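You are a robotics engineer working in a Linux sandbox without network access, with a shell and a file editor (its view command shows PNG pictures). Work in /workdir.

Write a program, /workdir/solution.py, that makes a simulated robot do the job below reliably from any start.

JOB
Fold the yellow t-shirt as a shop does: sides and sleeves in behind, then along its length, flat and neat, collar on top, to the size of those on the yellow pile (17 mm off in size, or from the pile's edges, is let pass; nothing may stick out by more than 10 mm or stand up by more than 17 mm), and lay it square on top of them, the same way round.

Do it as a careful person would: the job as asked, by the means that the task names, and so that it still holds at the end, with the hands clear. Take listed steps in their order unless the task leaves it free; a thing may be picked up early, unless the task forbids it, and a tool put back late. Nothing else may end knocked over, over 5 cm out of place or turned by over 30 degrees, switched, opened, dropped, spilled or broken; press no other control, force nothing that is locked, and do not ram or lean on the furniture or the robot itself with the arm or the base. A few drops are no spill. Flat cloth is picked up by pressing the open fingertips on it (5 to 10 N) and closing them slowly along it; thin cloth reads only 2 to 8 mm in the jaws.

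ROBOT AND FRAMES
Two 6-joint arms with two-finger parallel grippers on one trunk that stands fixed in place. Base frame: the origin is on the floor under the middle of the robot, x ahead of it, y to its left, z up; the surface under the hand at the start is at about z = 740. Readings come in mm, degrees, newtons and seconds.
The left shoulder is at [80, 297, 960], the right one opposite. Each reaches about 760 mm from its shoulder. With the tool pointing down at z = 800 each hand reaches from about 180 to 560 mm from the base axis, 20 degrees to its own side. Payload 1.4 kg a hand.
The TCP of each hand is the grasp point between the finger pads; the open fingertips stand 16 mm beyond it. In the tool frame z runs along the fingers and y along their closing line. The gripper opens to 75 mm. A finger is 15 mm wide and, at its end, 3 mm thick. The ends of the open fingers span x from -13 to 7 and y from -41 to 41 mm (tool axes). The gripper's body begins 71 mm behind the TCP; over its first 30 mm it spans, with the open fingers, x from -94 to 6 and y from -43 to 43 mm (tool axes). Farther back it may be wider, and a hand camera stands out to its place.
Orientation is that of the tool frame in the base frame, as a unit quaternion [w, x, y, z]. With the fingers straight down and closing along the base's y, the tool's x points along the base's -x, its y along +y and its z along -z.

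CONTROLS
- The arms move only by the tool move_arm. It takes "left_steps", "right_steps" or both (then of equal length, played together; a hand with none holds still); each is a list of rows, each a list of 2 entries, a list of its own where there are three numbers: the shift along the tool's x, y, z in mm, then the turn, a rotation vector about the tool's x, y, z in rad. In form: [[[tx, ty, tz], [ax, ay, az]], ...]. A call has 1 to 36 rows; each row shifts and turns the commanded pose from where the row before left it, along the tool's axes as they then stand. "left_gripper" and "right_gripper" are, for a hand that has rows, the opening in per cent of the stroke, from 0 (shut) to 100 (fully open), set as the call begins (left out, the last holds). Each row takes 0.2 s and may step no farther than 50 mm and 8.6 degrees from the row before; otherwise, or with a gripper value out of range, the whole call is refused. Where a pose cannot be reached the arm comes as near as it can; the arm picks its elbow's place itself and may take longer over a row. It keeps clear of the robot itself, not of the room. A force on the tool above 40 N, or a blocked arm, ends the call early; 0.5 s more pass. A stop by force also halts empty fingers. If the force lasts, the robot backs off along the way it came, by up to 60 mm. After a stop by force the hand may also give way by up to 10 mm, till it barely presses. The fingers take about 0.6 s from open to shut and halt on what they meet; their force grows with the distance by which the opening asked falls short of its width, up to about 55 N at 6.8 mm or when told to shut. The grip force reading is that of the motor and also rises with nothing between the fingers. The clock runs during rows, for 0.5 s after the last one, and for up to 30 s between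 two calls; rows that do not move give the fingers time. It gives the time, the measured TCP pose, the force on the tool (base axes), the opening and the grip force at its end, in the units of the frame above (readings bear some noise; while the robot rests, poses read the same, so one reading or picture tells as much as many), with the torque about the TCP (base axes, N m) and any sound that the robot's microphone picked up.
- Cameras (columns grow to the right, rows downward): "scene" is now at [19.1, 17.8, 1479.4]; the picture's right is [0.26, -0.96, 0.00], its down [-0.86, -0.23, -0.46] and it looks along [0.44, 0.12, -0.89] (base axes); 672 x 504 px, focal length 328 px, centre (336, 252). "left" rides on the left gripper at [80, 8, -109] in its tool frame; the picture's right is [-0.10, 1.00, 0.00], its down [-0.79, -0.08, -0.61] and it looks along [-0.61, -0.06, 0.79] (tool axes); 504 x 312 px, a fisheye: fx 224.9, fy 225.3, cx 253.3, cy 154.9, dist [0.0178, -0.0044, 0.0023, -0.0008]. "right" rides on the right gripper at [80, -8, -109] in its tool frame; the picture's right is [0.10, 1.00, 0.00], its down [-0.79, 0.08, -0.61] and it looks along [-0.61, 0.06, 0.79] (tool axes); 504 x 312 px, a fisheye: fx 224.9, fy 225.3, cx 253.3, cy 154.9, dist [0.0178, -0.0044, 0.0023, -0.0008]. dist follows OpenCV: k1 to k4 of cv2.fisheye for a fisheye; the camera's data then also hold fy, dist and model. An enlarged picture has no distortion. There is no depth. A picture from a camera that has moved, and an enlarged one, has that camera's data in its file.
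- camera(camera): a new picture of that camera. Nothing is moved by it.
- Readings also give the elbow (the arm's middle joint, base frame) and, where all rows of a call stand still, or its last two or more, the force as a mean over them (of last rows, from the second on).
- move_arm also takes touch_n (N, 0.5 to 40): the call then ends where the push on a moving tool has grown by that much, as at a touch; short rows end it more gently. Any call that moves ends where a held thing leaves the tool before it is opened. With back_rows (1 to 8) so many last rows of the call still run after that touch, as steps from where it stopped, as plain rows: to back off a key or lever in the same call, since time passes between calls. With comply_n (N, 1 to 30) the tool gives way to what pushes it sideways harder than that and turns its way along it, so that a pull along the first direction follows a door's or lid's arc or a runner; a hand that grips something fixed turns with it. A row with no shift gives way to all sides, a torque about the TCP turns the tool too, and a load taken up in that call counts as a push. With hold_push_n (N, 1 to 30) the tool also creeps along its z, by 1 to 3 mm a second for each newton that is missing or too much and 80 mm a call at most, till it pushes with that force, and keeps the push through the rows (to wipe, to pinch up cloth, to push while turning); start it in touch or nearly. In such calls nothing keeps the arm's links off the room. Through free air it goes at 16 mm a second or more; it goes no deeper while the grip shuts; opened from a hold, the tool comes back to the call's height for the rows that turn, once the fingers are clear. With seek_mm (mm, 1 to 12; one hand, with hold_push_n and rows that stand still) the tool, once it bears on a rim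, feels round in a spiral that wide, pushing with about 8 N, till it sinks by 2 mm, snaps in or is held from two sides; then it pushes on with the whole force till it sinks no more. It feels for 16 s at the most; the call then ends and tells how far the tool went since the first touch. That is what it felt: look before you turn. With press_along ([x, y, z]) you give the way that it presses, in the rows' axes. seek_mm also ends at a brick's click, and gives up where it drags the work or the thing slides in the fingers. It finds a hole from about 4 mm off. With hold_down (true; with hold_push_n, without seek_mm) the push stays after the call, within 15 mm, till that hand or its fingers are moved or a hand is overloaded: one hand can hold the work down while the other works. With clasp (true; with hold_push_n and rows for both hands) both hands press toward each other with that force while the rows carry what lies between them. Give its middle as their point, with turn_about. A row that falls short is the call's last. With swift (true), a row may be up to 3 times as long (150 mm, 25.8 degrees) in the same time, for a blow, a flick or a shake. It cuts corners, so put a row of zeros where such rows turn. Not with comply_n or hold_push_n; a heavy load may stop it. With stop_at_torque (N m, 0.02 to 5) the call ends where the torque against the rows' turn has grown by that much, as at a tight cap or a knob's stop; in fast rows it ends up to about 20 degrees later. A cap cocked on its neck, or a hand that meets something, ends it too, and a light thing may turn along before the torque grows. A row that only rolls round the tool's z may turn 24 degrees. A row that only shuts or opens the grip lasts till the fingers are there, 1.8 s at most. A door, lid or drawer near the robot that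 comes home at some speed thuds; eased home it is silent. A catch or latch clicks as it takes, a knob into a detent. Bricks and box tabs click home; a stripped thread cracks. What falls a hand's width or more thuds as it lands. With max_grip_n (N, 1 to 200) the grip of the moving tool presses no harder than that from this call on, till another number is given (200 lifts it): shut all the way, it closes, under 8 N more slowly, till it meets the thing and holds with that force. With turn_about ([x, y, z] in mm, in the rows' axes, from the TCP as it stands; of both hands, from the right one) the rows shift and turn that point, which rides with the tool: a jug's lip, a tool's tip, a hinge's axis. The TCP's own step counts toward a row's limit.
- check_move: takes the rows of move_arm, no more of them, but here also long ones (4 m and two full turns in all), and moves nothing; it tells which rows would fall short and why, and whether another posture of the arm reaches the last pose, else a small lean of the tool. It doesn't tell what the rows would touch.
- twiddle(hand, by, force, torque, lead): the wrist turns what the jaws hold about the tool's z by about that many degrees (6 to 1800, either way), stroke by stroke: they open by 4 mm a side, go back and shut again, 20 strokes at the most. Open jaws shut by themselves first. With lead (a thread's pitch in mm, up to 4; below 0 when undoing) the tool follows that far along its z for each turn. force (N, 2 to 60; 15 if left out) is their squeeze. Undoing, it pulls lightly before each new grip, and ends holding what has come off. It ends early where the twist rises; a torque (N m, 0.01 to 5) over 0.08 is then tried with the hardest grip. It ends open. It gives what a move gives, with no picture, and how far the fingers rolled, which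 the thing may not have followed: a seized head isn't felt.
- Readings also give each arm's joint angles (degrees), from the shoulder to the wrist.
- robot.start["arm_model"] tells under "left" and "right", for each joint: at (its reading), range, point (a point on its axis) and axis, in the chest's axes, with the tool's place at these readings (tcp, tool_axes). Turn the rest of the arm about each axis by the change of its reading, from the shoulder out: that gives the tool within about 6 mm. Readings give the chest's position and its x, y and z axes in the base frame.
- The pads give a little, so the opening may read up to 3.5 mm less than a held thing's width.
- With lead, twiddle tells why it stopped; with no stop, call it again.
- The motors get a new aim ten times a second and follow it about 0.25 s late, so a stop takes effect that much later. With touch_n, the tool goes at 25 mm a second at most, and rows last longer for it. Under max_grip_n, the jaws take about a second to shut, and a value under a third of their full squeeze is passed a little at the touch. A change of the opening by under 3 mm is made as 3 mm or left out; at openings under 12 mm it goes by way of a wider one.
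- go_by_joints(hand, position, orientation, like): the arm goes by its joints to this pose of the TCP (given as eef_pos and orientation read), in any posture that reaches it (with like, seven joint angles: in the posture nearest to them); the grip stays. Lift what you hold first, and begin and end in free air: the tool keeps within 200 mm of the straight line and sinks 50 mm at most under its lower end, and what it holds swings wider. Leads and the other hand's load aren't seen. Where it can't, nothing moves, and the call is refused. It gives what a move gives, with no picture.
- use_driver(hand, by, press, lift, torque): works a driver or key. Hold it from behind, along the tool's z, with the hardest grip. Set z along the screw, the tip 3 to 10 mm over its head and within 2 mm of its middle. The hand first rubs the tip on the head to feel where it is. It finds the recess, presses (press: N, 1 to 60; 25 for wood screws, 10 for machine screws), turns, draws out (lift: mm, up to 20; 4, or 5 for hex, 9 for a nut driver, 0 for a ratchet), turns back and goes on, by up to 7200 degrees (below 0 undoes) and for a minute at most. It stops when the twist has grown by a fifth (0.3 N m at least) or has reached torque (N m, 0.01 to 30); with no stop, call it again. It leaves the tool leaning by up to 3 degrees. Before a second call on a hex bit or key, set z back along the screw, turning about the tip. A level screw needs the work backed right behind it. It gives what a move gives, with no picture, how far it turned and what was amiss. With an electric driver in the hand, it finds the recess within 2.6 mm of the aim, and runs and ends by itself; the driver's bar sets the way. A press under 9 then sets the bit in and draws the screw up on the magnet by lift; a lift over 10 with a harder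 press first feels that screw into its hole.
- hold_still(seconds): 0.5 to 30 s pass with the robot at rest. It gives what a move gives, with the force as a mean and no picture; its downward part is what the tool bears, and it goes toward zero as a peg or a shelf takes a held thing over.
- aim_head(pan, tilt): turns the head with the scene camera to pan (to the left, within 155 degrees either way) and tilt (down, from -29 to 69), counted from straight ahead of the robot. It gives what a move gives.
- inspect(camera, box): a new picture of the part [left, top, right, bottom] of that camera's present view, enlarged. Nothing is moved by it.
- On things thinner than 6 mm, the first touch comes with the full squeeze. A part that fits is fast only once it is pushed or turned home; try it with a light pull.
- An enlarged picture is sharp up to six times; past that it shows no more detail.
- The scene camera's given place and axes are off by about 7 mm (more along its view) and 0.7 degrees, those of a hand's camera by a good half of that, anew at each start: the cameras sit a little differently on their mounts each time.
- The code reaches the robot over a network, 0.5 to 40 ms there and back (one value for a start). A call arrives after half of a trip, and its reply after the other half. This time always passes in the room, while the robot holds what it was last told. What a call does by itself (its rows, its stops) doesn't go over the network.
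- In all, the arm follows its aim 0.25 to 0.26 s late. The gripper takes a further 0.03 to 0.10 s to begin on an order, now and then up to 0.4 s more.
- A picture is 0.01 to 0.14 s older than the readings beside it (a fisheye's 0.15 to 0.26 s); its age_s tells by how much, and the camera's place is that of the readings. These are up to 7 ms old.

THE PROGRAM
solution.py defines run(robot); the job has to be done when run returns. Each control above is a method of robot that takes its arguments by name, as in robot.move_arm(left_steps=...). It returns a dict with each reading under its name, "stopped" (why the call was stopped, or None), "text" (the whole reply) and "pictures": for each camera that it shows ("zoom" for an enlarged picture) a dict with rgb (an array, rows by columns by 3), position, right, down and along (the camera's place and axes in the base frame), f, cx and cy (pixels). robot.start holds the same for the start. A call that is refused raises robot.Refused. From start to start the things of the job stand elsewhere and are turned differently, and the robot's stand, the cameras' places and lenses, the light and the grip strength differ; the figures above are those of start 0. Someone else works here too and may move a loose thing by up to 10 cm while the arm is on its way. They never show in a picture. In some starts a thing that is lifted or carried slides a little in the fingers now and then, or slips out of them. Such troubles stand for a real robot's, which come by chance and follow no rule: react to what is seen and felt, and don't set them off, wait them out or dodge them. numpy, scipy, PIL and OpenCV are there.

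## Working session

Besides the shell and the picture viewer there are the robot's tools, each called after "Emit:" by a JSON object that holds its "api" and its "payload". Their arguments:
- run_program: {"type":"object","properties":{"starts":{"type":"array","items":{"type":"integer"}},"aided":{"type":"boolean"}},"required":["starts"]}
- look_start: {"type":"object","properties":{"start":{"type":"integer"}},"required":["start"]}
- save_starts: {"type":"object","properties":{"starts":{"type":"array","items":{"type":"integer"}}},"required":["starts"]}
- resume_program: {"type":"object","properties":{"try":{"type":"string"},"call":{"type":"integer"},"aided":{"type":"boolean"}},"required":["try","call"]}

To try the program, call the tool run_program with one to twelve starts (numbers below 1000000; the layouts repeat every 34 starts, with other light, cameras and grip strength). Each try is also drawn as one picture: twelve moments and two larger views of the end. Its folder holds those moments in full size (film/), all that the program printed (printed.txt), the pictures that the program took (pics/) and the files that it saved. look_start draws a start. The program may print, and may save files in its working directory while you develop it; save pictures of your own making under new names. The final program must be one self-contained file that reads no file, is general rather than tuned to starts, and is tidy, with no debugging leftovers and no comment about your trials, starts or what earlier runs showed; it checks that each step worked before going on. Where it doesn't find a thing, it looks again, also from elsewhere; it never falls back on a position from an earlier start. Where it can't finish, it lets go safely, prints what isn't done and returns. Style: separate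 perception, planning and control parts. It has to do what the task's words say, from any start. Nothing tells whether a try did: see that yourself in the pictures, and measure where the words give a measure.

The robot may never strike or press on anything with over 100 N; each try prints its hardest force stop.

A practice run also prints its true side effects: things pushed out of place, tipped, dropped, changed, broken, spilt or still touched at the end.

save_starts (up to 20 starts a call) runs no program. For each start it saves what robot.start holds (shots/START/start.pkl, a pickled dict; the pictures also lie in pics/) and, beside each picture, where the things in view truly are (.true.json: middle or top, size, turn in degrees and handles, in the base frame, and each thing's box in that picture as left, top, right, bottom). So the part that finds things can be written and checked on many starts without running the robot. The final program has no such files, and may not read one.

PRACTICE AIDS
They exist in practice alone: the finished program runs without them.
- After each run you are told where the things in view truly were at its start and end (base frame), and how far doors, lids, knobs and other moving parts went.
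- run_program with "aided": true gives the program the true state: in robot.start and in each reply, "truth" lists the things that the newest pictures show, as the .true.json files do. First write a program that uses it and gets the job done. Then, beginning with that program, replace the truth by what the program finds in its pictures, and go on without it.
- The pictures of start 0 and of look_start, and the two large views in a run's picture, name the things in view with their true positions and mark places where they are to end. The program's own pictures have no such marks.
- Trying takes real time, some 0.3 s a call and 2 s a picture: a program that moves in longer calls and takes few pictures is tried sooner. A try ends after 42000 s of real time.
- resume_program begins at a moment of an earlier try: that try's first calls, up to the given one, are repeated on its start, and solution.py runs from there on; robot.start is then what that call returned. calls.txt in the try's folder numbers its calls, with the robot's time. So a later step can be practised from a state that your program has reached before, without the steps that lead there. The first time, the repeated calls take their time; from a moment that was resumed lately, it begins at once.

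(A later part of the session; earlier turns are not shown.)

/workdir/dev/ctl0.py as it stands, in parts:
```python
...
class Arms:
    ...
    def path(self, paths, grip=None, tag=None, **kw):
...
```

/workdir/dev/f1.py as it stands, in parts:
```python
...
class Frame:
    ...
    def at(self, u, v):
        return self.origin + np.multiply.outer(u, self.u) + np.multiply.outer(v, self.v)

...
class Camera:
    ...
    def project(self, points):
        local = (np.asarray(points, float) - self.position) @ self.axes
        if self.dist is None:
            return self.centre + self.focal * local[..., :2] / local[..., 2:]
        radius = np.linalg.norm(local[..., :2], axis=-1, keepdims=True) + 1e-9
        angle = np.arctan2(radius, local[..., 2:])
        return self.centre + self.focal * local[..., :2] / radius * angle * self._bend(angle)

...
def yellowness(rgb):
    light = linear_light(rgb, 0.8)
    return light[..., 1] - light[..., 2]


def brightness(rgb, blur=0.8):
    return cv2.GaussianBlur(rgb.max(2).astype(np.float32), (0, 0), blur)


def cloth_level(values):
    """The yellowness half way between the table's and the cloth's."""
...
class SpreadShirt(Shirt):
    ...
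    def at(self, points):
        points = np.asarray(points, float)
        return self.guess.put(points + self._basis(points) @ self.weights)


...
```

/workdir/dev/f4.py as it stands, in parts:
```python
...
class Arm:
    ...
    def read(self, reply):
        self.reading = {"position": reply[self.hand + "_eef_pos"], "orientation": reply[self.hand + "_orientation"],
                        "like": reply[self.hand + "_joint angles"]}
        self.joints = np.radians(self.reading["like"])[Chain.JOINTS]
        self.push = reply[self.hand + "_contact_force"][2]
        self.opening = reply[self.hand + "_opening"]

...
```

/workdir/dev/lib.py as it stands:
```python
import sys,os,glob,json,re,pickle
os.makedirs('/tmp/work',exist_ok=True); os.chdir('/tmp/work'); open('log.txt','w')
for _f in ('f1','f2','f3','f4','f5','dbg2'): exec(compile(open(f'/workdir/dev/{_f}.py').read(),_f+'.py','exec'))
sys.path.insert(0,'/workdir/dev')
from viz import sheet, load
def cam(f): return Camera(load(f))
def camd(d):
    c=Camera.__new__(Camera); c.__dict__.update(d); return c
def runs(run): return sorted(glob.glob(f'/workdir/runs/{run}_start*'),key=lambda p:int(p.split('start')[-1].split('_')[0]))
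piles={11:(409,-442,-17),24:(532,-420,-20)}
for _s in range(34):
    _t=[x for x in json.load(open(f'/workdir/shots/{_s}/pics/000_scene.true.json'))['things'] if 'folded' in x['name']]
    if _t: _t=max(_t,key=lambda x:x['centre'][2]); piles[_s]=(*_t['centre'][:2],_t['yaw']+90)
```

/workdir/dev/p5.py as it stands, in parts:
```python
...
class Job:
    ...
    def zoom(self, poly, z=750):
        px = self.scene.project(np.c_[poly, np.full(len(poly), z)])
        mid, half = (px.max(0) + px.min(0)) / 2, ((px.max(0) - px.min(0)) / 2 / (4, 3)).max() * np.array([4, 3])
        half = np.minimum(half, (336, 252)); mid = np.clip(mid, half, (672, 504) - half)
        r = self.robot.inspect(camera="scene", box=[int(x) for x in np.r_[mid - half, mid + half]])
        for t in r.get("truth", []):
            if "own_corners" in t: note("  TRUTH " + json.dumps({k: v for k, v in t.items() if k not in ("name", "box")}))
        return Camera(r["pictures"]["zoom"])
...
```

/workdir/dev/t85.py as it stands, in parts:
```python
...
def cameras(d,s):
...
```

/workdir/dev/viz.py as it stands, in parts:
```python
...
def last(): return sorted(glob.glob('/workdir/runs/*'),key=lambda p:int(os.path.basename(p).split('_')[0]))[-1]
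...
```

View /tmp/b.png

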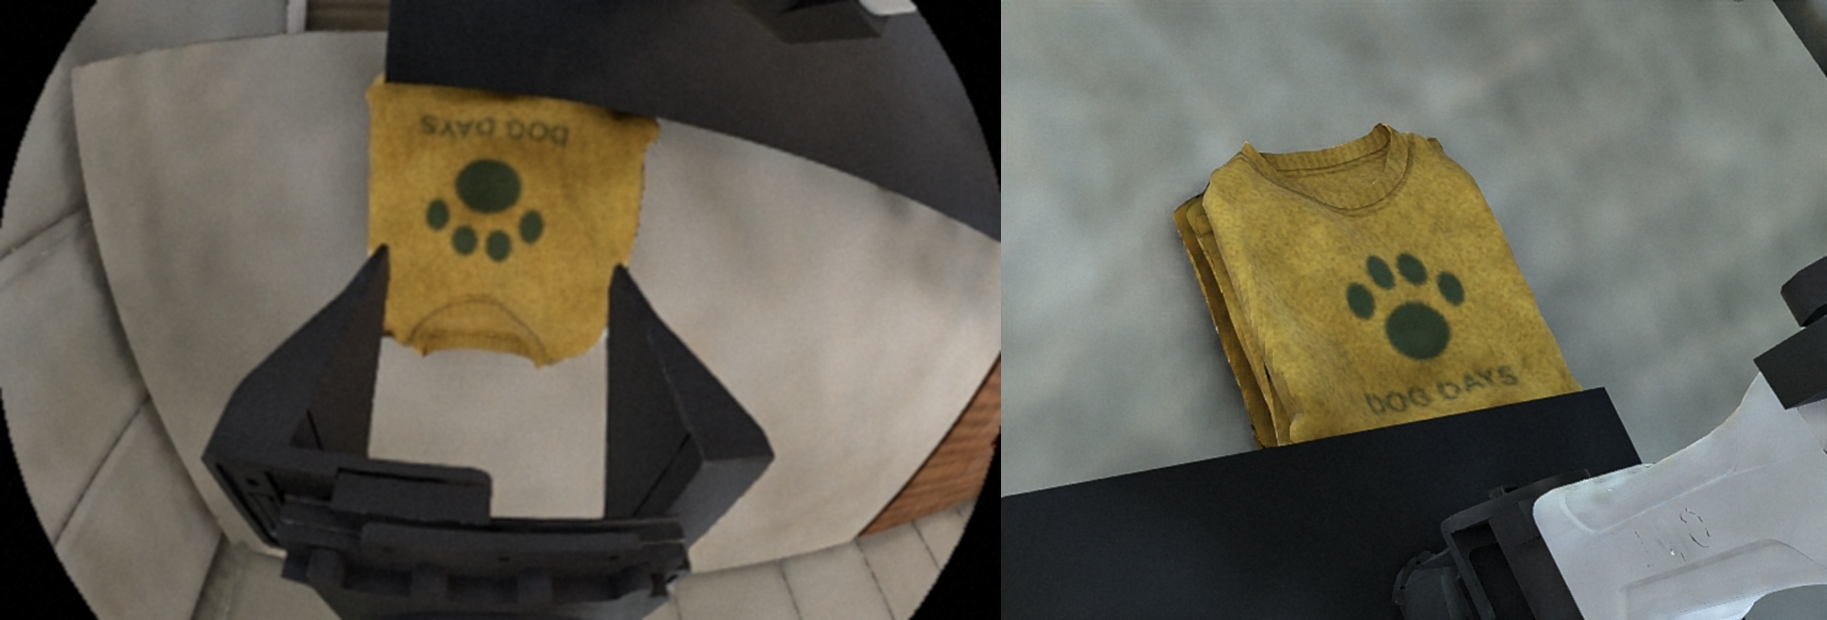

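```bash
cd /workdir/dev; cat t91.py; timeout 200 python3 t91.py 040 2>&1 | tail -50
```

```text
# the program's survey on the pile, replayed, against the measured extremes
import sys
sys.argv+=['','x'][:4-len(sys.argv)] if len(sys.argv)<4 else []
exec(open('/workdir/dev/t85.py').read())
from multiprocessing import Pool
def one(d):
    s=int(d.split('start')[-1])
    calls=[l.split() for l in open(d+'/calls.txt')]; calls=[(int(c[0]),c[-1]) for c in calls if c[0].isdigit()]; kind=dict(calls)
    fs=sorted(glob.glob(d+'/pics/*.png')); lefts=[i for i,f in enumerate(fs) if f.endswith('left.png')]
    zs=[f for f in fs if f.endswith('zoom.png')]; k=[i for i,f in enumerate(zs) if f<fs[lefts[-1]]][-1]
    num=dict(zip(zs,[n for n,c in calls if c=='inspect'])).get; later=zs[k+2:]
    tows=[f for f in later if kind.get(num(f)-1)=='move_arm' and kind.get(num(f)+1)=='move_arm' and kind.get(num(f)+2)=='inspect']
    pf=[f for f in later if f<tows[0] and kind.get(num(f)-1)=='go_by_joints'][-1]
    v=View(cam(pf),PACKET.z); P,b,last=cameras(d,s)
    off=~GRID.fill(P.put(rectangle(-125,125,106)))
    g=match_outline((v.cloth&off)-0.5,PACKET.outline,range(-25,60,4)); pk=Packet(PACKET,v,v.patch(g.put(PACKET.outline),off),g)
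    mapped=Frame.through((113,0),P.origin,P.angle); view=View(b,PILE_RIM_Z)
    bare=GRID.distance(view.cloth&GRID.fill(mapped.put(rectangle(-25,255,120)))); pile=find_pile(view,pk.frame.put(PACKET.outline)) or mapped
    place=place_on(pile,pk); raw0,_=overlook_pics(d); turn=b.axes@raw0.axes.T; out=[f'{s} packet {pk.length:.0f} x {pk.width:.0f}']
    for f in [f for f in fs if f.endswith('right.png') and f>tows[-1]]:
        c=cam(f)
        if np.linalg.norm(c.position-raw0.position)>30: continue
        l=copy.copy(c); l.axes=turn@c.axes; l.position=b.position+turn@(c.position-raw0.position); l=steadied(l,b,pile)
        found=pk.find_on_pile(l,bare,place)
        C=Frame(pile.put(PILE_MIDDLE),pile.angle); rays=edge_rays(l); z=np.interp(C.local(l.hit(rays,PILE_TOP_Z+10))[:,0],(40,100),(PILE_TOP_Z+14,PILE_TOP_Z+5)); e=C.local(l.hit(rays,z)); e=e[(np.abs(e)<(165,140)).all(1)]
        ex=[np.percentile(x[x>0.75*h],90)-h if (x>0.75*h).sum()>10 else -30 for x,h in ((-e[:,0],114.5),(e[:,0],114.5),(-e[:,1],94.5),(e[:,1],94.5))]
        oh=find_overhangs(l,pile); found=found and weighed(found,place,oh); ex=oh.T.ravel(); nn=found and needs_nudge(found,place,oh); pl=nn and plan_nudge(pk,found,place,np.array([80.,-297]))
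        sh,t=offset(found,place) if found else ((99,99),99)
        out.append(f'    {os.path.basename(f)[:3]} off {np.round(sh)} {t:.1f} misfit {misfit(sh,t).round()} | beyond fold/collar/right/left {np.round(ex)}'+(f' NUDGE side {pl.side} at {found.local(pl.pinches["right"].goal.tip[:2])[0]:.0f} -> {offset(pl.end,place)[0].round()} {offset(pl.end,place)[1]:.1f}' if nn else ''))
    return '\n'.join(out)
with Pool(2) as p: print('\n'.join(p.map(one,runs(sys.argv[1]))))
2688 packet 232 x 198
    182 off [-0.  6.] -5.5 misfit [ 7. 15.] | beyond fold/collar/right/left [ 7.  5. -2. 18.] NUDGE side -1 at 50 -> [-0.  0.] -0.9
    217 off [-4.  8.] -4.6 misfit [10. 15.] | beyond fold/collar/right/left [14.  3. -2. 19.] NUDGE side -1 at 50 -> [-5.  2.] 0.0
2691 packet 242 x 188
    189 off [-9.  4.] -6.7 misfit [17. 14.] | beyond fold/collar/right/left [ 12.  -9. -10.   9.] NUDGE side -1 at 70 -> [-10. -10.] 0.6
    200 off [-11. -13.] 3.9 misfit [16. 19.] | beyond fold/collar/right/left [ 14. -10.  21.  -8.] NUDGE side 1 at 170 -> [-1. -0.] 3.9
    211 off [-3. -8.] 2.2 misfit [ 6. 11.] | beyond fold/collar/right/left [ 5. -3. 16. -2.] NUDGE side 1 at 90 -> [-4. -0.] 0.0
    247 off [-7. -7.] 2.9 misfit [11. 12.] | beyond fold/collar/right/left [ 8. -9. 14. -3.]
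2694 packet 234 x 190
    176 off [2. 3.] -4.7 misfit [ 8. 10.] | beyond fold/collar/right/left [ 4.  6. -2. 11.]
    212 off [ 0. -0.] -5.9 misfit [8. 9.] | beyond fold/collar/right/left [5. 4. 1. 9.]
2697 packet 229 x 185
    196 off [ 5. 11.] -4.5 misfit [10. 18.] | beyond fold/collar/right/left [  1.  13. -12.  20.] NUDGE side -1 at 60 -> [-0. -0.] -0.4
    208 off [-2. -3.] 1.3 misfit [4. 5.] | beyond fold/collar/right/left [ 4.  2. 12.  3.]
    243 off [-4.  1.] 3.0 misfit [8. 5.] | beyond fold/collar/right/left [6. 3. 8. 8.]
2700 packet 230 x 197
    178 off [ 0. -5.] -2.8 misfit [ 4. 10.] | beyond fold/collar/right/left [-1. -3.  9.  2.]
    218 off [ 2. -6.] -2.4 misfit [5. 9.] | beyond fold/collar/right/left [-0. -1. 11.  3.]
2703 packet 223 x 194
    172 off [ 10. -12.] -9.8 misfit [23. 27.] | beyond fold/collar/right/left [-3.  6. -1. 13.] NUDGE side 1 at 140 -> [13. 16.] -0.0
    184 off [ 1. 10.] 3.2 misfit [ 5. 15.] | beyond fold/collar/right/left [ 2. -0. -1. 16.] NUDGE side -1 at 140 -> [ 1. -0.] -0.3
    219 off [ 1. 15.] 5.0 misfit [ 8. 22.] | beyond fold/collar/right/left [ 2. -1. -3. 24.] NUDGE side -1 at 140 -> [2. 1.] 0.2
    230 off [2. 4.] 0.2 misfit [2. 4.] | beyond fold/collar/right/left [-2. -3.  2. 13.]
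    266 off [3. 4.] -0.4 misfit [3. 4.] | beyond fold/collar/right/left [-2. -3.  1. 14.]
2706 packet 227 x 189
    220 off [  8. -41.] 12.7 misfit [24. 60.] | beyond fold/collar/right/left [ 7.  1. 43. -8.] NUDGE side 1 at 80 -> [-2.  0.] -0.1
    231 off [  0. -10.] 5.2 misfit [ 7. 18.] | beyond fold/collar/right/left [ 4. -1. 20. -9.] NUDGE side 1 at 70 -> [-0. -0.] 0.0
    243 off [ 2. -0.] -2.9 misfit [6. 4.] | beyond fold/collar/right/left [4. 1. 9. 2.]
    281 off [2. 3.] 1.7 misfit [4. 5.] | beyond fold/collar/right/left [ 5.  1. 10.  8.]
2709 packet 234 x 184
    181 off [4. 7.] -3.5 misfit [ 8. 12.] | beyond fold/collar/right/left [ 1.  8. -2. 15.]
    217 off [3. 7.] -1.7 misfit [ 5. 10.] | beyond fold/collar/right/left [ 4.  8.  1. 16.] NUDGE side -1 at 50 -> [-1.  1.] 0.0
2711 packet 232 x 182
    175 off [-5.  4.] -7.5 misfit [14. 16.] | beyond fold/collar/right/left [11. -2. -5. 14.] NUDGE side -1 at 50 -> [-5. -6.] 0.1
    188 off [-6. -7.] -1.0 misfit [7. 9.] | beyond fold/collar/right/left [  5. -10.   9.  -3.]
    223 off [-8. -7.] -0.8 misfit [9. 9.] | beyond fold/collar/right/left [  7. -12.   8.  -1.]
2712 packet 231 x 183
    155 off [2. 3.] -5.2 misfit [ 9. 11.] | beyond fold/collar/right/left [ 2.  2. -2. 13.]
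    194 off [1. 7.] -3.2 misfit [ 5. 12.] | beyond fold/collar/right/left [ 4.  3.  0. 14.]
2715 packet 223 x 192
    190 off [-0.  5.] -0.2 misfit [1. 5.] | beyond fold/collar/right/left [ 4. -1. -1.  9.]
    226 off [0. 6.] -0.7 misfit [1. 7.] | beyond fold/collar/right/left [ 3. -0. -2. 11.]
2718 packet 231 x 189
    189 off [ -5. -11.] 2.2 misfit [ 8. 14.] | beyond fold/collar/right/left [ 6. -4. 18. -5.] NUDGE side 1 at 140 -> [-0.  0.] 2.2
    225 off [ -7. -11.] 3.7 misfit [12. 17.] | beyond fold/collar/right/left [ 9. -6. 18. -5.] NUDGE side 1 at 160 -> [1. 1.] 3.7
```

```bash
cd /workdir; python3 - <<'E'
import glob,cv2,numpy as np
ims=[]
for s in (2715,2718,2706,2688,2712,2709):
    d=f'runs/040_start{s}'
    z=sorted(glob.glob(d+'/pics/*zoom.png'))[-1]
    b=cv2.imread(z); b=cv2.resize(b,(640,480),interpolation=cv2.INTER_AREA); cv2.putText(b,str(s),(5,20),0,.7,(255,255,255),2); ims.append(b)
cv2.imwrite('/tmp/b.png',np.vstack([np.hstack(ims[:3]),np.hstack(ims[3:])]))
E
```

```text
(no output)
```

View /tmp/b.png

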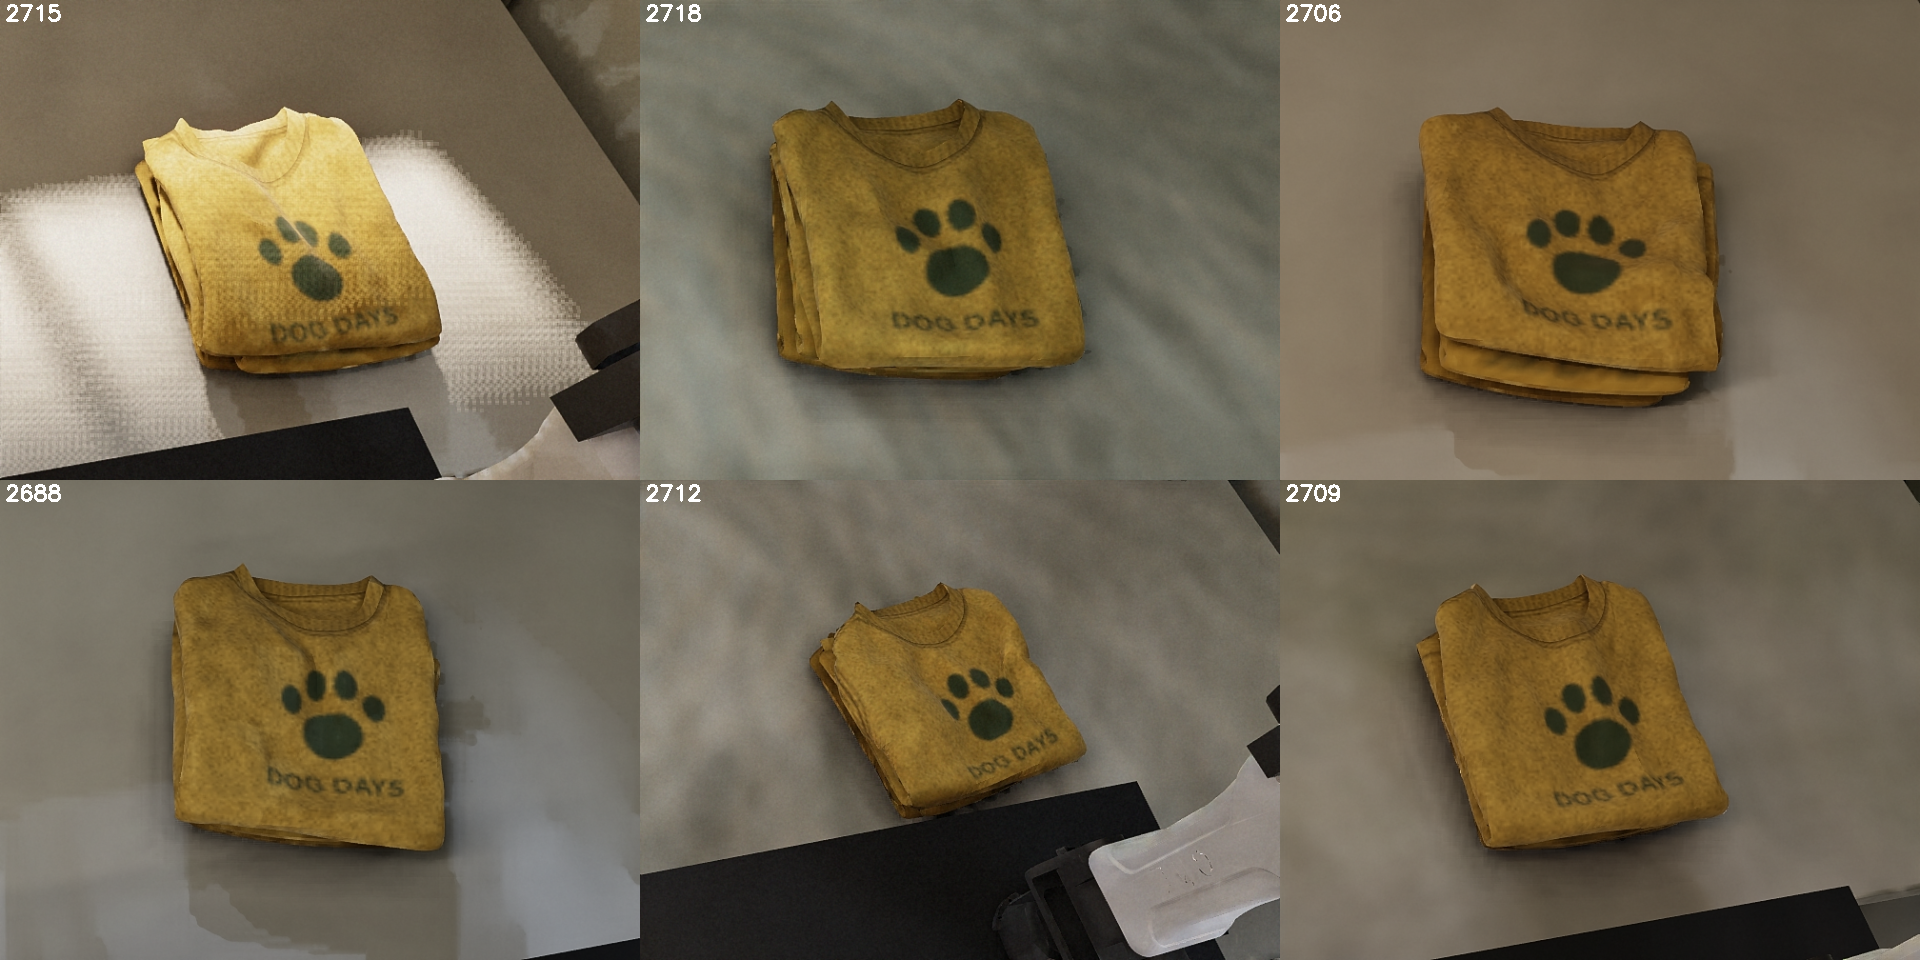

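```bash
cd /workdir; for r in 040 039; do for d in runs/${r}_*; do f=$(ls $d/pics | head -1); l=$(ls $d/pics | tail -1); echo $d sim $(tail -1 $d/calls.txt | cut -d' ' -f2) dirbirth $(stat -c %w $d | cut -c9-19) first $(stat -c %z $d/pics/$f | cut -c9-19) last $(stat -c %z $d/pics/$l | cut -c9-19) film $(stat -c %z $d/film.png | cut -c9-19); done; done; for r in $(ls runs | cut -c1-3 | sort -u | tail -16); do n=$(ls -d runs/${r}_* | wc -l); a=$(for d in runs/${r}_*; do stat -c %W $d; done | sort -n | head -1); b=$(for d in runs/${r}_*; do stat -c %Z $d/calls.txt; done | sort -n | tail -1); m=$(for d in runs/${r}_*; do tail -1 $d/calls.txt | cut -d' ' -f2; done | sort -n | tail -1); echo $r n=$n min=$(( (b-a)/60 )) maxsim=$m; done
```

```text
runs/040_start2688 sim 260.1 dirbirth 30 04:09:52 first 30 04:09:53 last 30 05:31:34 film 30 05:32:11
runs/040_start2691 sim 295.9 dirbirth 30 04:09:52 first 30 04:09:53 last 30 05:45:43 film 30 05:46:15
runs/040_start2694 sim 251.3 dirbirth 30 04:09:52 first 30 04:09:53 last 30 05:27:26 film 30 05:28:11
runs/040_start2697 sim 288.1 dirbirth 30 04:10:30 first 30 04:10:31 last 30 05:41:20 film 30 05:41:48
runs/040_start2700 sim 258.5 dirbirth 30 04:10:31 first 30 04:10:32 last 30 05:42:50 film 30 05:44:03
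runs/040_start2703 sim 315.5 dirbirth 30 04:09:50 first 30 04:09:50 last 30 05:50:07 film 30 05:50:37
runs/040_start2706 sim 342.8 dirbirth 30 04:10:31 first 30 04:10:32 last 30 05:47:23 film 30 05:48:00
runs/040_start2709 sim 264.8 dirbirth 30 04:09:53 first 30 04:09:54 last 30 05:35:47 film 30 05:36:18
runs/040_start2711 sim 265.8 dirbirth 30 04:10:32 first 30 04:10:33 last 30 05:33:38 film 30 05:34:03
runs/040_start2712 sim 230.6 dirbirth 30 04:09:52 first 30 04:09:53 last 30 05:25:43 film 30 05:26:30
runs/040_start2715 sim 277.1 dirbirth 30 04:10:31 first 30 04:10:32 last 30 05:40:15 film 30 05:40:48
runs/040_start2718 sim 278.6 dirbirth 30 04:10:28 first 30 04:10:29 last 30 05:38:04 film 30 05:38:35
runs/039_start2653 sim 288.5 dirbirth 30 01:31:13 first 30 01:31:13 last 30 03:23:45 film 30 03:24:21
runs/039_start2656 sim 260.1 dirbirth 30 01:31:19 first 30 01:31:20 last 30 03:09:50 film 30 03:10:23
runs/039_start2659 sim 293.9 dirbirth 30 01:31:19 first 30 01:31:20 last 30 03:24:13 film 30 03:24:48
runs/039_start2662 sim 228.6 dirbirth 30 01:30:40 first 30 01:30:41 last 30 03:03:39 film 30 03:04:14
runs/039_start2665 sim 267.0 dirbirth 30 01:30:40 first 30 01:30:41 last 30 03:20:06 film 30 03:20:46
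runs/039_start2668 sim 308.3 dirbirth 30 01:30:37 first 30 01:30:38 last 30 03:24:52 film 30 03:25:28
runs/039_start2671 sim 279.8 dirbirth 30 01:31:19 first 30 01:31:20 last 30 03:22:52 film 30 03:23:31
runs/039_start2672 sim 385.7 dirbirth 30 01:30:40 first 30 01:30:41 last 30 03:56:39 film 30 03:57:28
runs/039_start2674 sim 273.2 dirbirth 30 01:31:09 first 30 01:31:09 last 30 03:15:04 film 30 03:15:40
runs/039_start2677 sim 311.8 dirbirth 30 01:31:19 first 30 01:31:20 last 30 03:34:44 film 30 03:35:33
runs/039_start2680 sim 265.4 dirbirth 30 01:30:34 first 30 01:30:34 last 30 03:15:26 film 30 03:16:05
runs/039_start2683 sim 262.2 dirbirth 30 01:30:40 first 30 01:30:41 last 30 03:11:15 film 30 03:11:57
025 n=12 min=0 maxsim=213.2
026 n=12 min=0 maxsim=232.7
027 n=1 min=0 maxsim=62.5
028 n=12 min=0 maxsim=26.1
029 n=3 min=0 maxsim=22.2
030 n=12 min=121 maxsim=416.8
031 n=12 min=85 maxsim=264.7
032 n=12 min=78 maxsim=275.6
033 n=12 min=67 maxsim=259.4
034 n=12 min=81 maxsim=358.8
035 n=12 min=107 maxsim=368.2
036 n=12 min=91 maxsim=326.6
037 n=12 min=98 maxsim=318.7
038 n=12 min=93 maxsim=304.6
039 n=12 min=146 maxsim=385.7
040 n=12 min=100 maxsim=342.8
```

```bash
cd /workdir; python3 - <<'E'
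import glob,os,time
for d in ('runs/039_start2672','runs/040_start2703','runs/040_start2712'):
    calls=[l.split() for l in open(d+'/calls.txt')]; t=[float(c[1]) for c in calls if c[0].isdigit() and c[-1]=='inspect']
    zs=sorted(glob.glob(d+'/pics/*zoom.png')); ct=[os.stat(f).st_ctime for f in zs]
    cam=[float(c[1]) for c in calls if c[0].isdigit() and c[-1]=='camera']
    hs=[f for f in sorted(glob.glob(d+'/pics/*.png')) if not f.endswith('zoom.png') and not os.path.basename(f).startswith('000')]
    ev=sorted(list(zip(ct,t))+([(os.stat(f).st_ctime,c) for f,c in zip([f for f in hs if not f.endswith('scene.png')],cam)]))
    print(d,len(zs),len(t)); last=ev[0]
    for e in ev:
        if e[1]-last[1]>14: print('  ',time.strftime('%H:%M',time.gmtime(e[0])),'sim %.0f'%e[1],'real s per sim s %.1f'%((e[0]-last[0])/(e[1]-last[1]))); last=e
E
```

```text
runs/039_start2672 23 23
   01:44 sim 42 real s per sim s 22.9
   02:01 sim 79 real s per sim s 28.1
   02:05 sim 96 real s per sim s 14.1
   02:12 sim 115 real s per sim s 21.7
   02:21 sim 136 real s per sim s 26.1
   02:26 sim 152 real s per sim s 21.2
   02:27 sim 166 real s per sim s 3.2
   02:36 sim 188 real s per sim s 23.5
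   02:44 sim 212 real s per sim s 20.7
   03:12 sim 240 real s per sim s 59.9
   03:20 sim 255 real s per sim s 34.0
   03:26 sim 270 real s per sim s 21.4
   03:38 sim 287 real s per sim s 46.3
   03:44 sim 325 real s per sim s 8.5
   03:56 sim 340 real s per sim s 48.5
   03:56 sim 386 real s per sim s 0.4
runs/040_start2703 23 23
   04:22 sim 38 real s per sim s 23.8
   04:32 sim 74 real s per sim s 16.6
   04:35 sim 93 real s per sim s 11.6
   04:39 sim 109 real s per sim s 12.6
   04:44 sim 130 real s per sim s 15.3
   04:49 sim 147 real s per sim s 17.6
   04:57 sim 180 real s per sim s 14.7
   05:03 sim 197 real s per sim s 21.4
   05:37 sim 222 real s per sim s 80.6
   05:41 sim 258 real s per sim s 6.1
   05:49 sim 272 real s per sim s 37.7
   05:50 sim 316 real s per sim s 0.3
runs/040_start2712 20 20
   04:24 sim 42 real s per sim s 24.6
   04:34 sim 79 real s per sim s 16.1
   04:37 sim 98 real s per sim s 12.1
   04:41 sim 114 real s per sim s 13.1
   04:48 sim 136 real s per sim s 19.3
   04:54 sim 154 real s per sim s 18.3
   04:59 sim 175 real s per sim s 15.9
   05:25 sim 231 real s per sim s 28.2
```

```bash
cd /workdir; cmp solution.py runs/040_start2688/solution.py && echo "same as the version run"; grep -n "open(\|np.load\|pickle\|imwrite\|truth\|\.save(" solution.py; grep -n "^import\|^from" solution.py; cd dev; cat t89.py | head -40; timeout 400 python3 t89.py 040 2>&1 | tail -20
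```

```text
same as the version run
7:import contextlib
8:import copy
9:from dataclasses import astuple, dataclass, replace
11:import cv2
12:import numpy as np
13:from scipy import ndimage
14:from scipy.optimize import least_squares
15:from scipy.spatial import cKDTree
16:from scipy.spatial.transform import Rotation as Rot
# stereo height of the shirt on the pile for final runs (and aided runs for calibration)
import sys; RUN=sys.argv[1]; WHICH=sys.argv[2].split(',') if len(sys.argv)>2 else None; OUT=sys.argv[3] if len(sys.argv)>3 else '/tmp/a.png'
sys.argv=['',RUN if RUN>='038' else '038','x','x']
exec(open('/workdir/dev/t85.py').read())
src=open('/workdir/dev/t79.py').read(); src=src[src.index('def heights'):src.index('ims=[]')]
src=src.replace(src[src.index('    s=pickle'):src.index('    S=cam')],'    P,_,B=cameras(d,st); P=P.moved((-112,0)); z0=804\n').replace('def heights(d)','def heights(d,st)').replace("s['truth']['shirt']['top_z']-782,","")
exec(src)
ims=[]
for d in runs(RUN):
    st=int(d.split('start')[-1]); true=None
    if WHICH and str(st) not in WHICH: continue
    if RUN<'038':
        L=open(d+'/log.txt').read().split('\n'); c0,yaw,_=eval([l for l in L if 'SLAB top' in l][0].split('top ')[1]); END[st]=(0,0,(c0[0],c0[1],yaw-90))
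        true=int([l for l in L if 'TRUTH' in l][-1].split()[2])-782
    Z,conf,rgb,n=heights(d,st); rgb=np.clip(rgb*1.3,0,255).astype(np.uint8)
    cloth=ndimage.binary_fill_holes(yellowness(rgb)>0.7); ok=(cv2.GaussianBlur(conf,(0,0),3)>0.4)&ndimage.binary_erosion(cloth,iterations=10)
    ok[:,:52]=False; ok[262:]=False; ok=ndimage.binary_opening(ok,iterations=3)
    core=np.zeros_like(ok); core[60:260,55:225]=True; med=np.median(Z[ok&core]); hi=np.percentile(Z[ok],99.5)
    print(st,'highest over median %.0f'%(hi-med),'p90 %.0f'%(np.percentile(Z[ok],90)-med),'covered %.2f'%ok[core].mean(),'true top',true,flush=True)
    hm=cv2.applyColorMap(np.clip((Z-med+20)*255/40,0,255).astype(np.uint8),cv2.COLORMAP_JET)[...,::-1].copy(); hm[~ok]=60
    cv2.putText(hm,f"{st} +{hi-med:.0f}",(3,14),0,.5,(255,255,255),1); ims+=[rgb,hm]
sheet(ims,OUT,6)
2688 highest over median 21 p90 8 covered 0.89 true top None
2691 highest over median 27 p90 5 covered 0.90 true top None
2694 highest over median 26 p90 8 covered 0.89 true top None
2697 highest over median 27 p90 8 covered 0.87 true top None
2700 highest over median 23 p90 7 covered 0.87 true top None
2703 highest over median 14 p90 8 covered 0.90 true top None
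2706 highest over median 28 p90 6 covered 0.97 true top None
2709 highest over median 13 p90 5 covered 0.89 true top None
2711 highest over median 18 p90 8 covered 0.89 true top None
2712 highest over median 15 p90 11 covered 0.87 true top None
2715 highest over median 24 p90 9 covered 0.77 true top None
2718 highest over median 28 p90 5 covered 0.83 true top None
```

View /tmp/a.png

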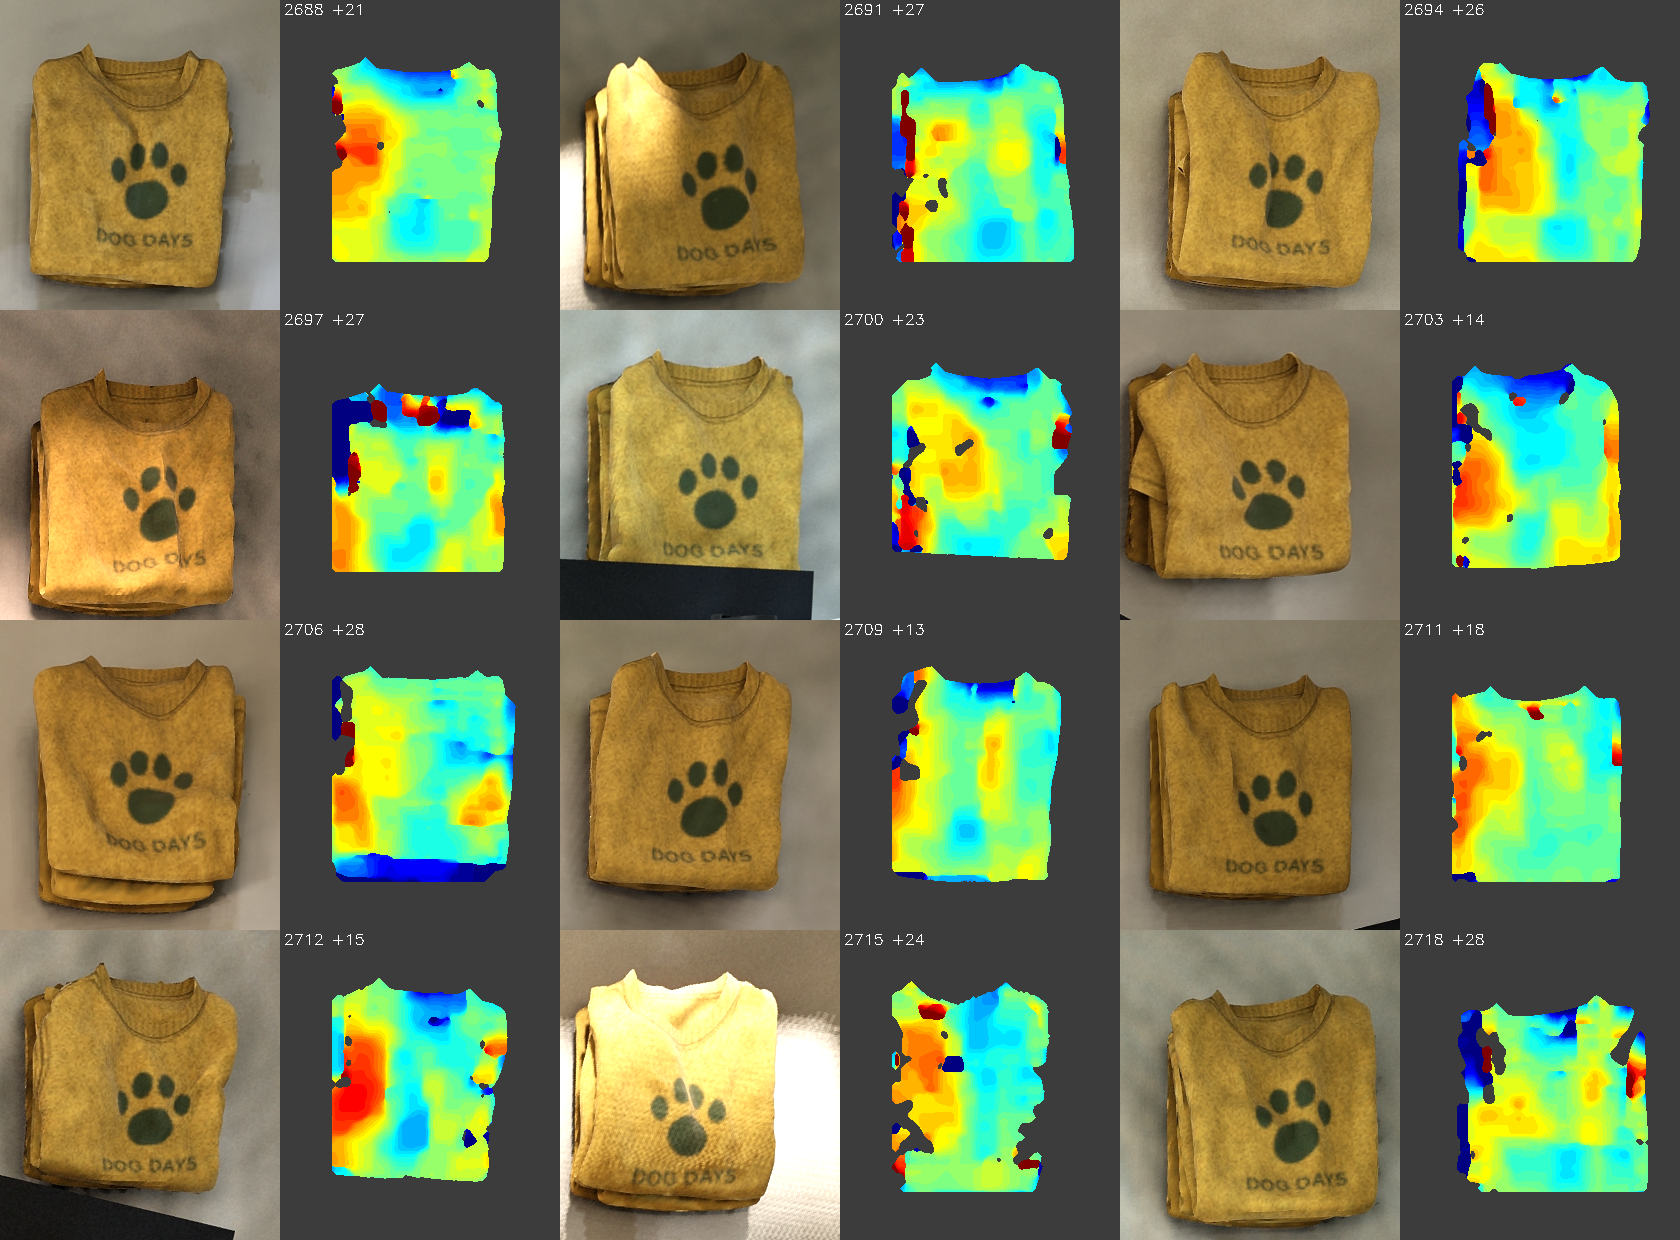

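```bash
cd /workdir/dev; cat > t95.py <<'E'
import sys; sys.argv=['','040','x','x']
exec(open('/workdir/dev/t85.py').read())
ims=[]; k=2.6
for s in (2703,2694,2712):
    d=f'/workdir/runs/040_start{s}'; P,b,c=cameras(d,s)
    U,V=np.meshgrid(np.arange(135,-135,-1/k),np.arange(135,20,-1/k),indexing='ij')
    px=c.project(np.dstack([P.at(U,V),np.full(U.shape,790.)])).astype(np.float32)
    im=cv2.remap(c.rgb,px,None,cv2.INTER_CUBIC); im=np.clip(im*(210/np.percentile(im.max(2),97)),0,255).astype(np.uint8)
    ye=cv2.remap(yellowness(c.rgb),px,None,cv2.INTER_LINEAR); br=cv2.remap(brightness(c.rgb),px,None,cv2.INTER_LINEAR)
    m=ndimage.binary_opening((ye>cloth_level(ye[br>70]))&(br>45),iterations=2)
    print(s,[(u,int(V[0][m[int((135-u)*k)]].max())) for u in range(-100,21,10)])
    for v in (90,100,110,120):
        x=int((135-v)*k); im[::6,x]=(0,0,255); cv2.putText(im,str(v),(x-12,12),0,.35,(255,255,255),1)
    z=cv2.imread(sorted(glob.glob(d+'/pics/*zoom.png'))[-1])[...,::-1]; h,w=z.shape[:2]; z=z[h//6:h*5//6,w//7:w//2]
    ims+=[im,cv2.resize(z,(int(z.shape[1]*im.shape[0]/z.shape[0]),im.shape[0]),interpolation=cv2.INTER_CUBIC)]
cv2.imwrite('/tmp/b.png',np.hstack(ims)[...,::-1])
E
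python3 t95.py
```

```text
2703 [(-100, 94), (-90, 95), (-80, 95), (-70, 95), (-60, 96), (-50, 96), (-40, 97), (-30, 99), (-20, 112), (-10, 110), (0, 107), (10, 103), (20, 104)]
2694 [(-100, 103), (-90, 103), (-80, 101), (-70, 100), (-60, 99), (-50, 99), (-40, 99), (-30, 98), (-20, 98), (-10, 98), (0, 101), (10, 100), (20, 98)]
2712 [(-100, 85), (-90, 111), (-80, 111), (-70, 109), (-60, 109), (-50, 108), (-40, 108), (-30, 108), (-20, 108), (-10, 107), (0, 106), (10, 106), (20, 90)]
```

View /tmp/b.png

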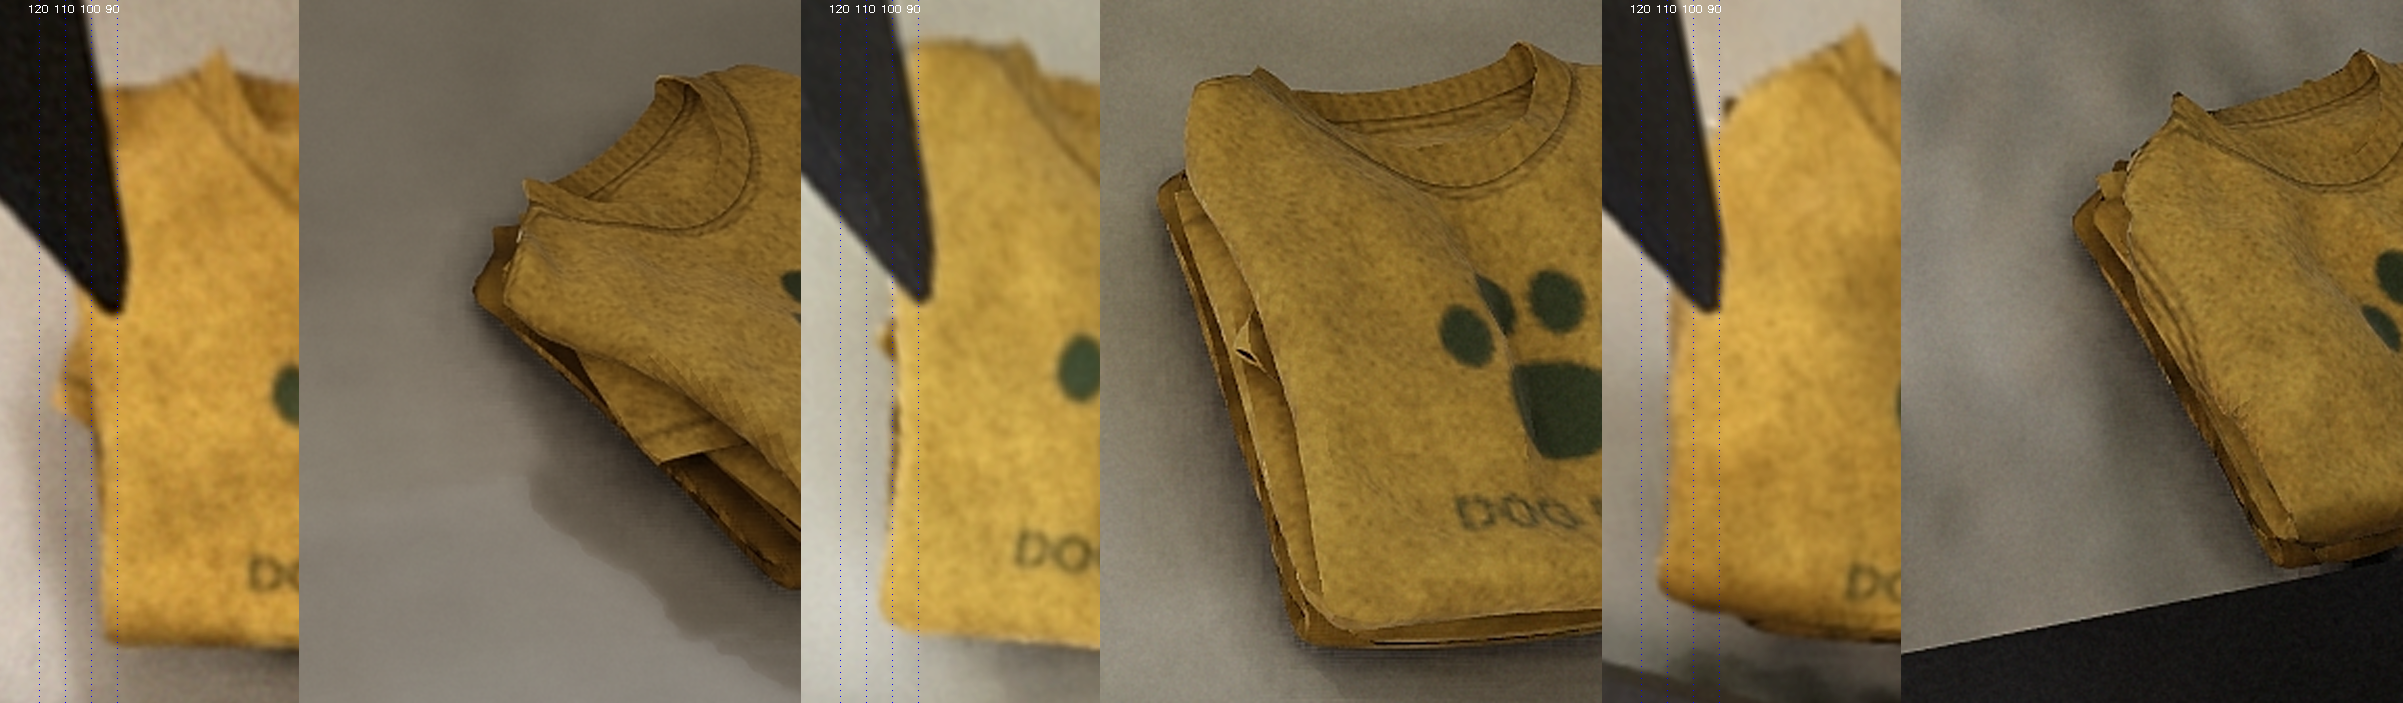

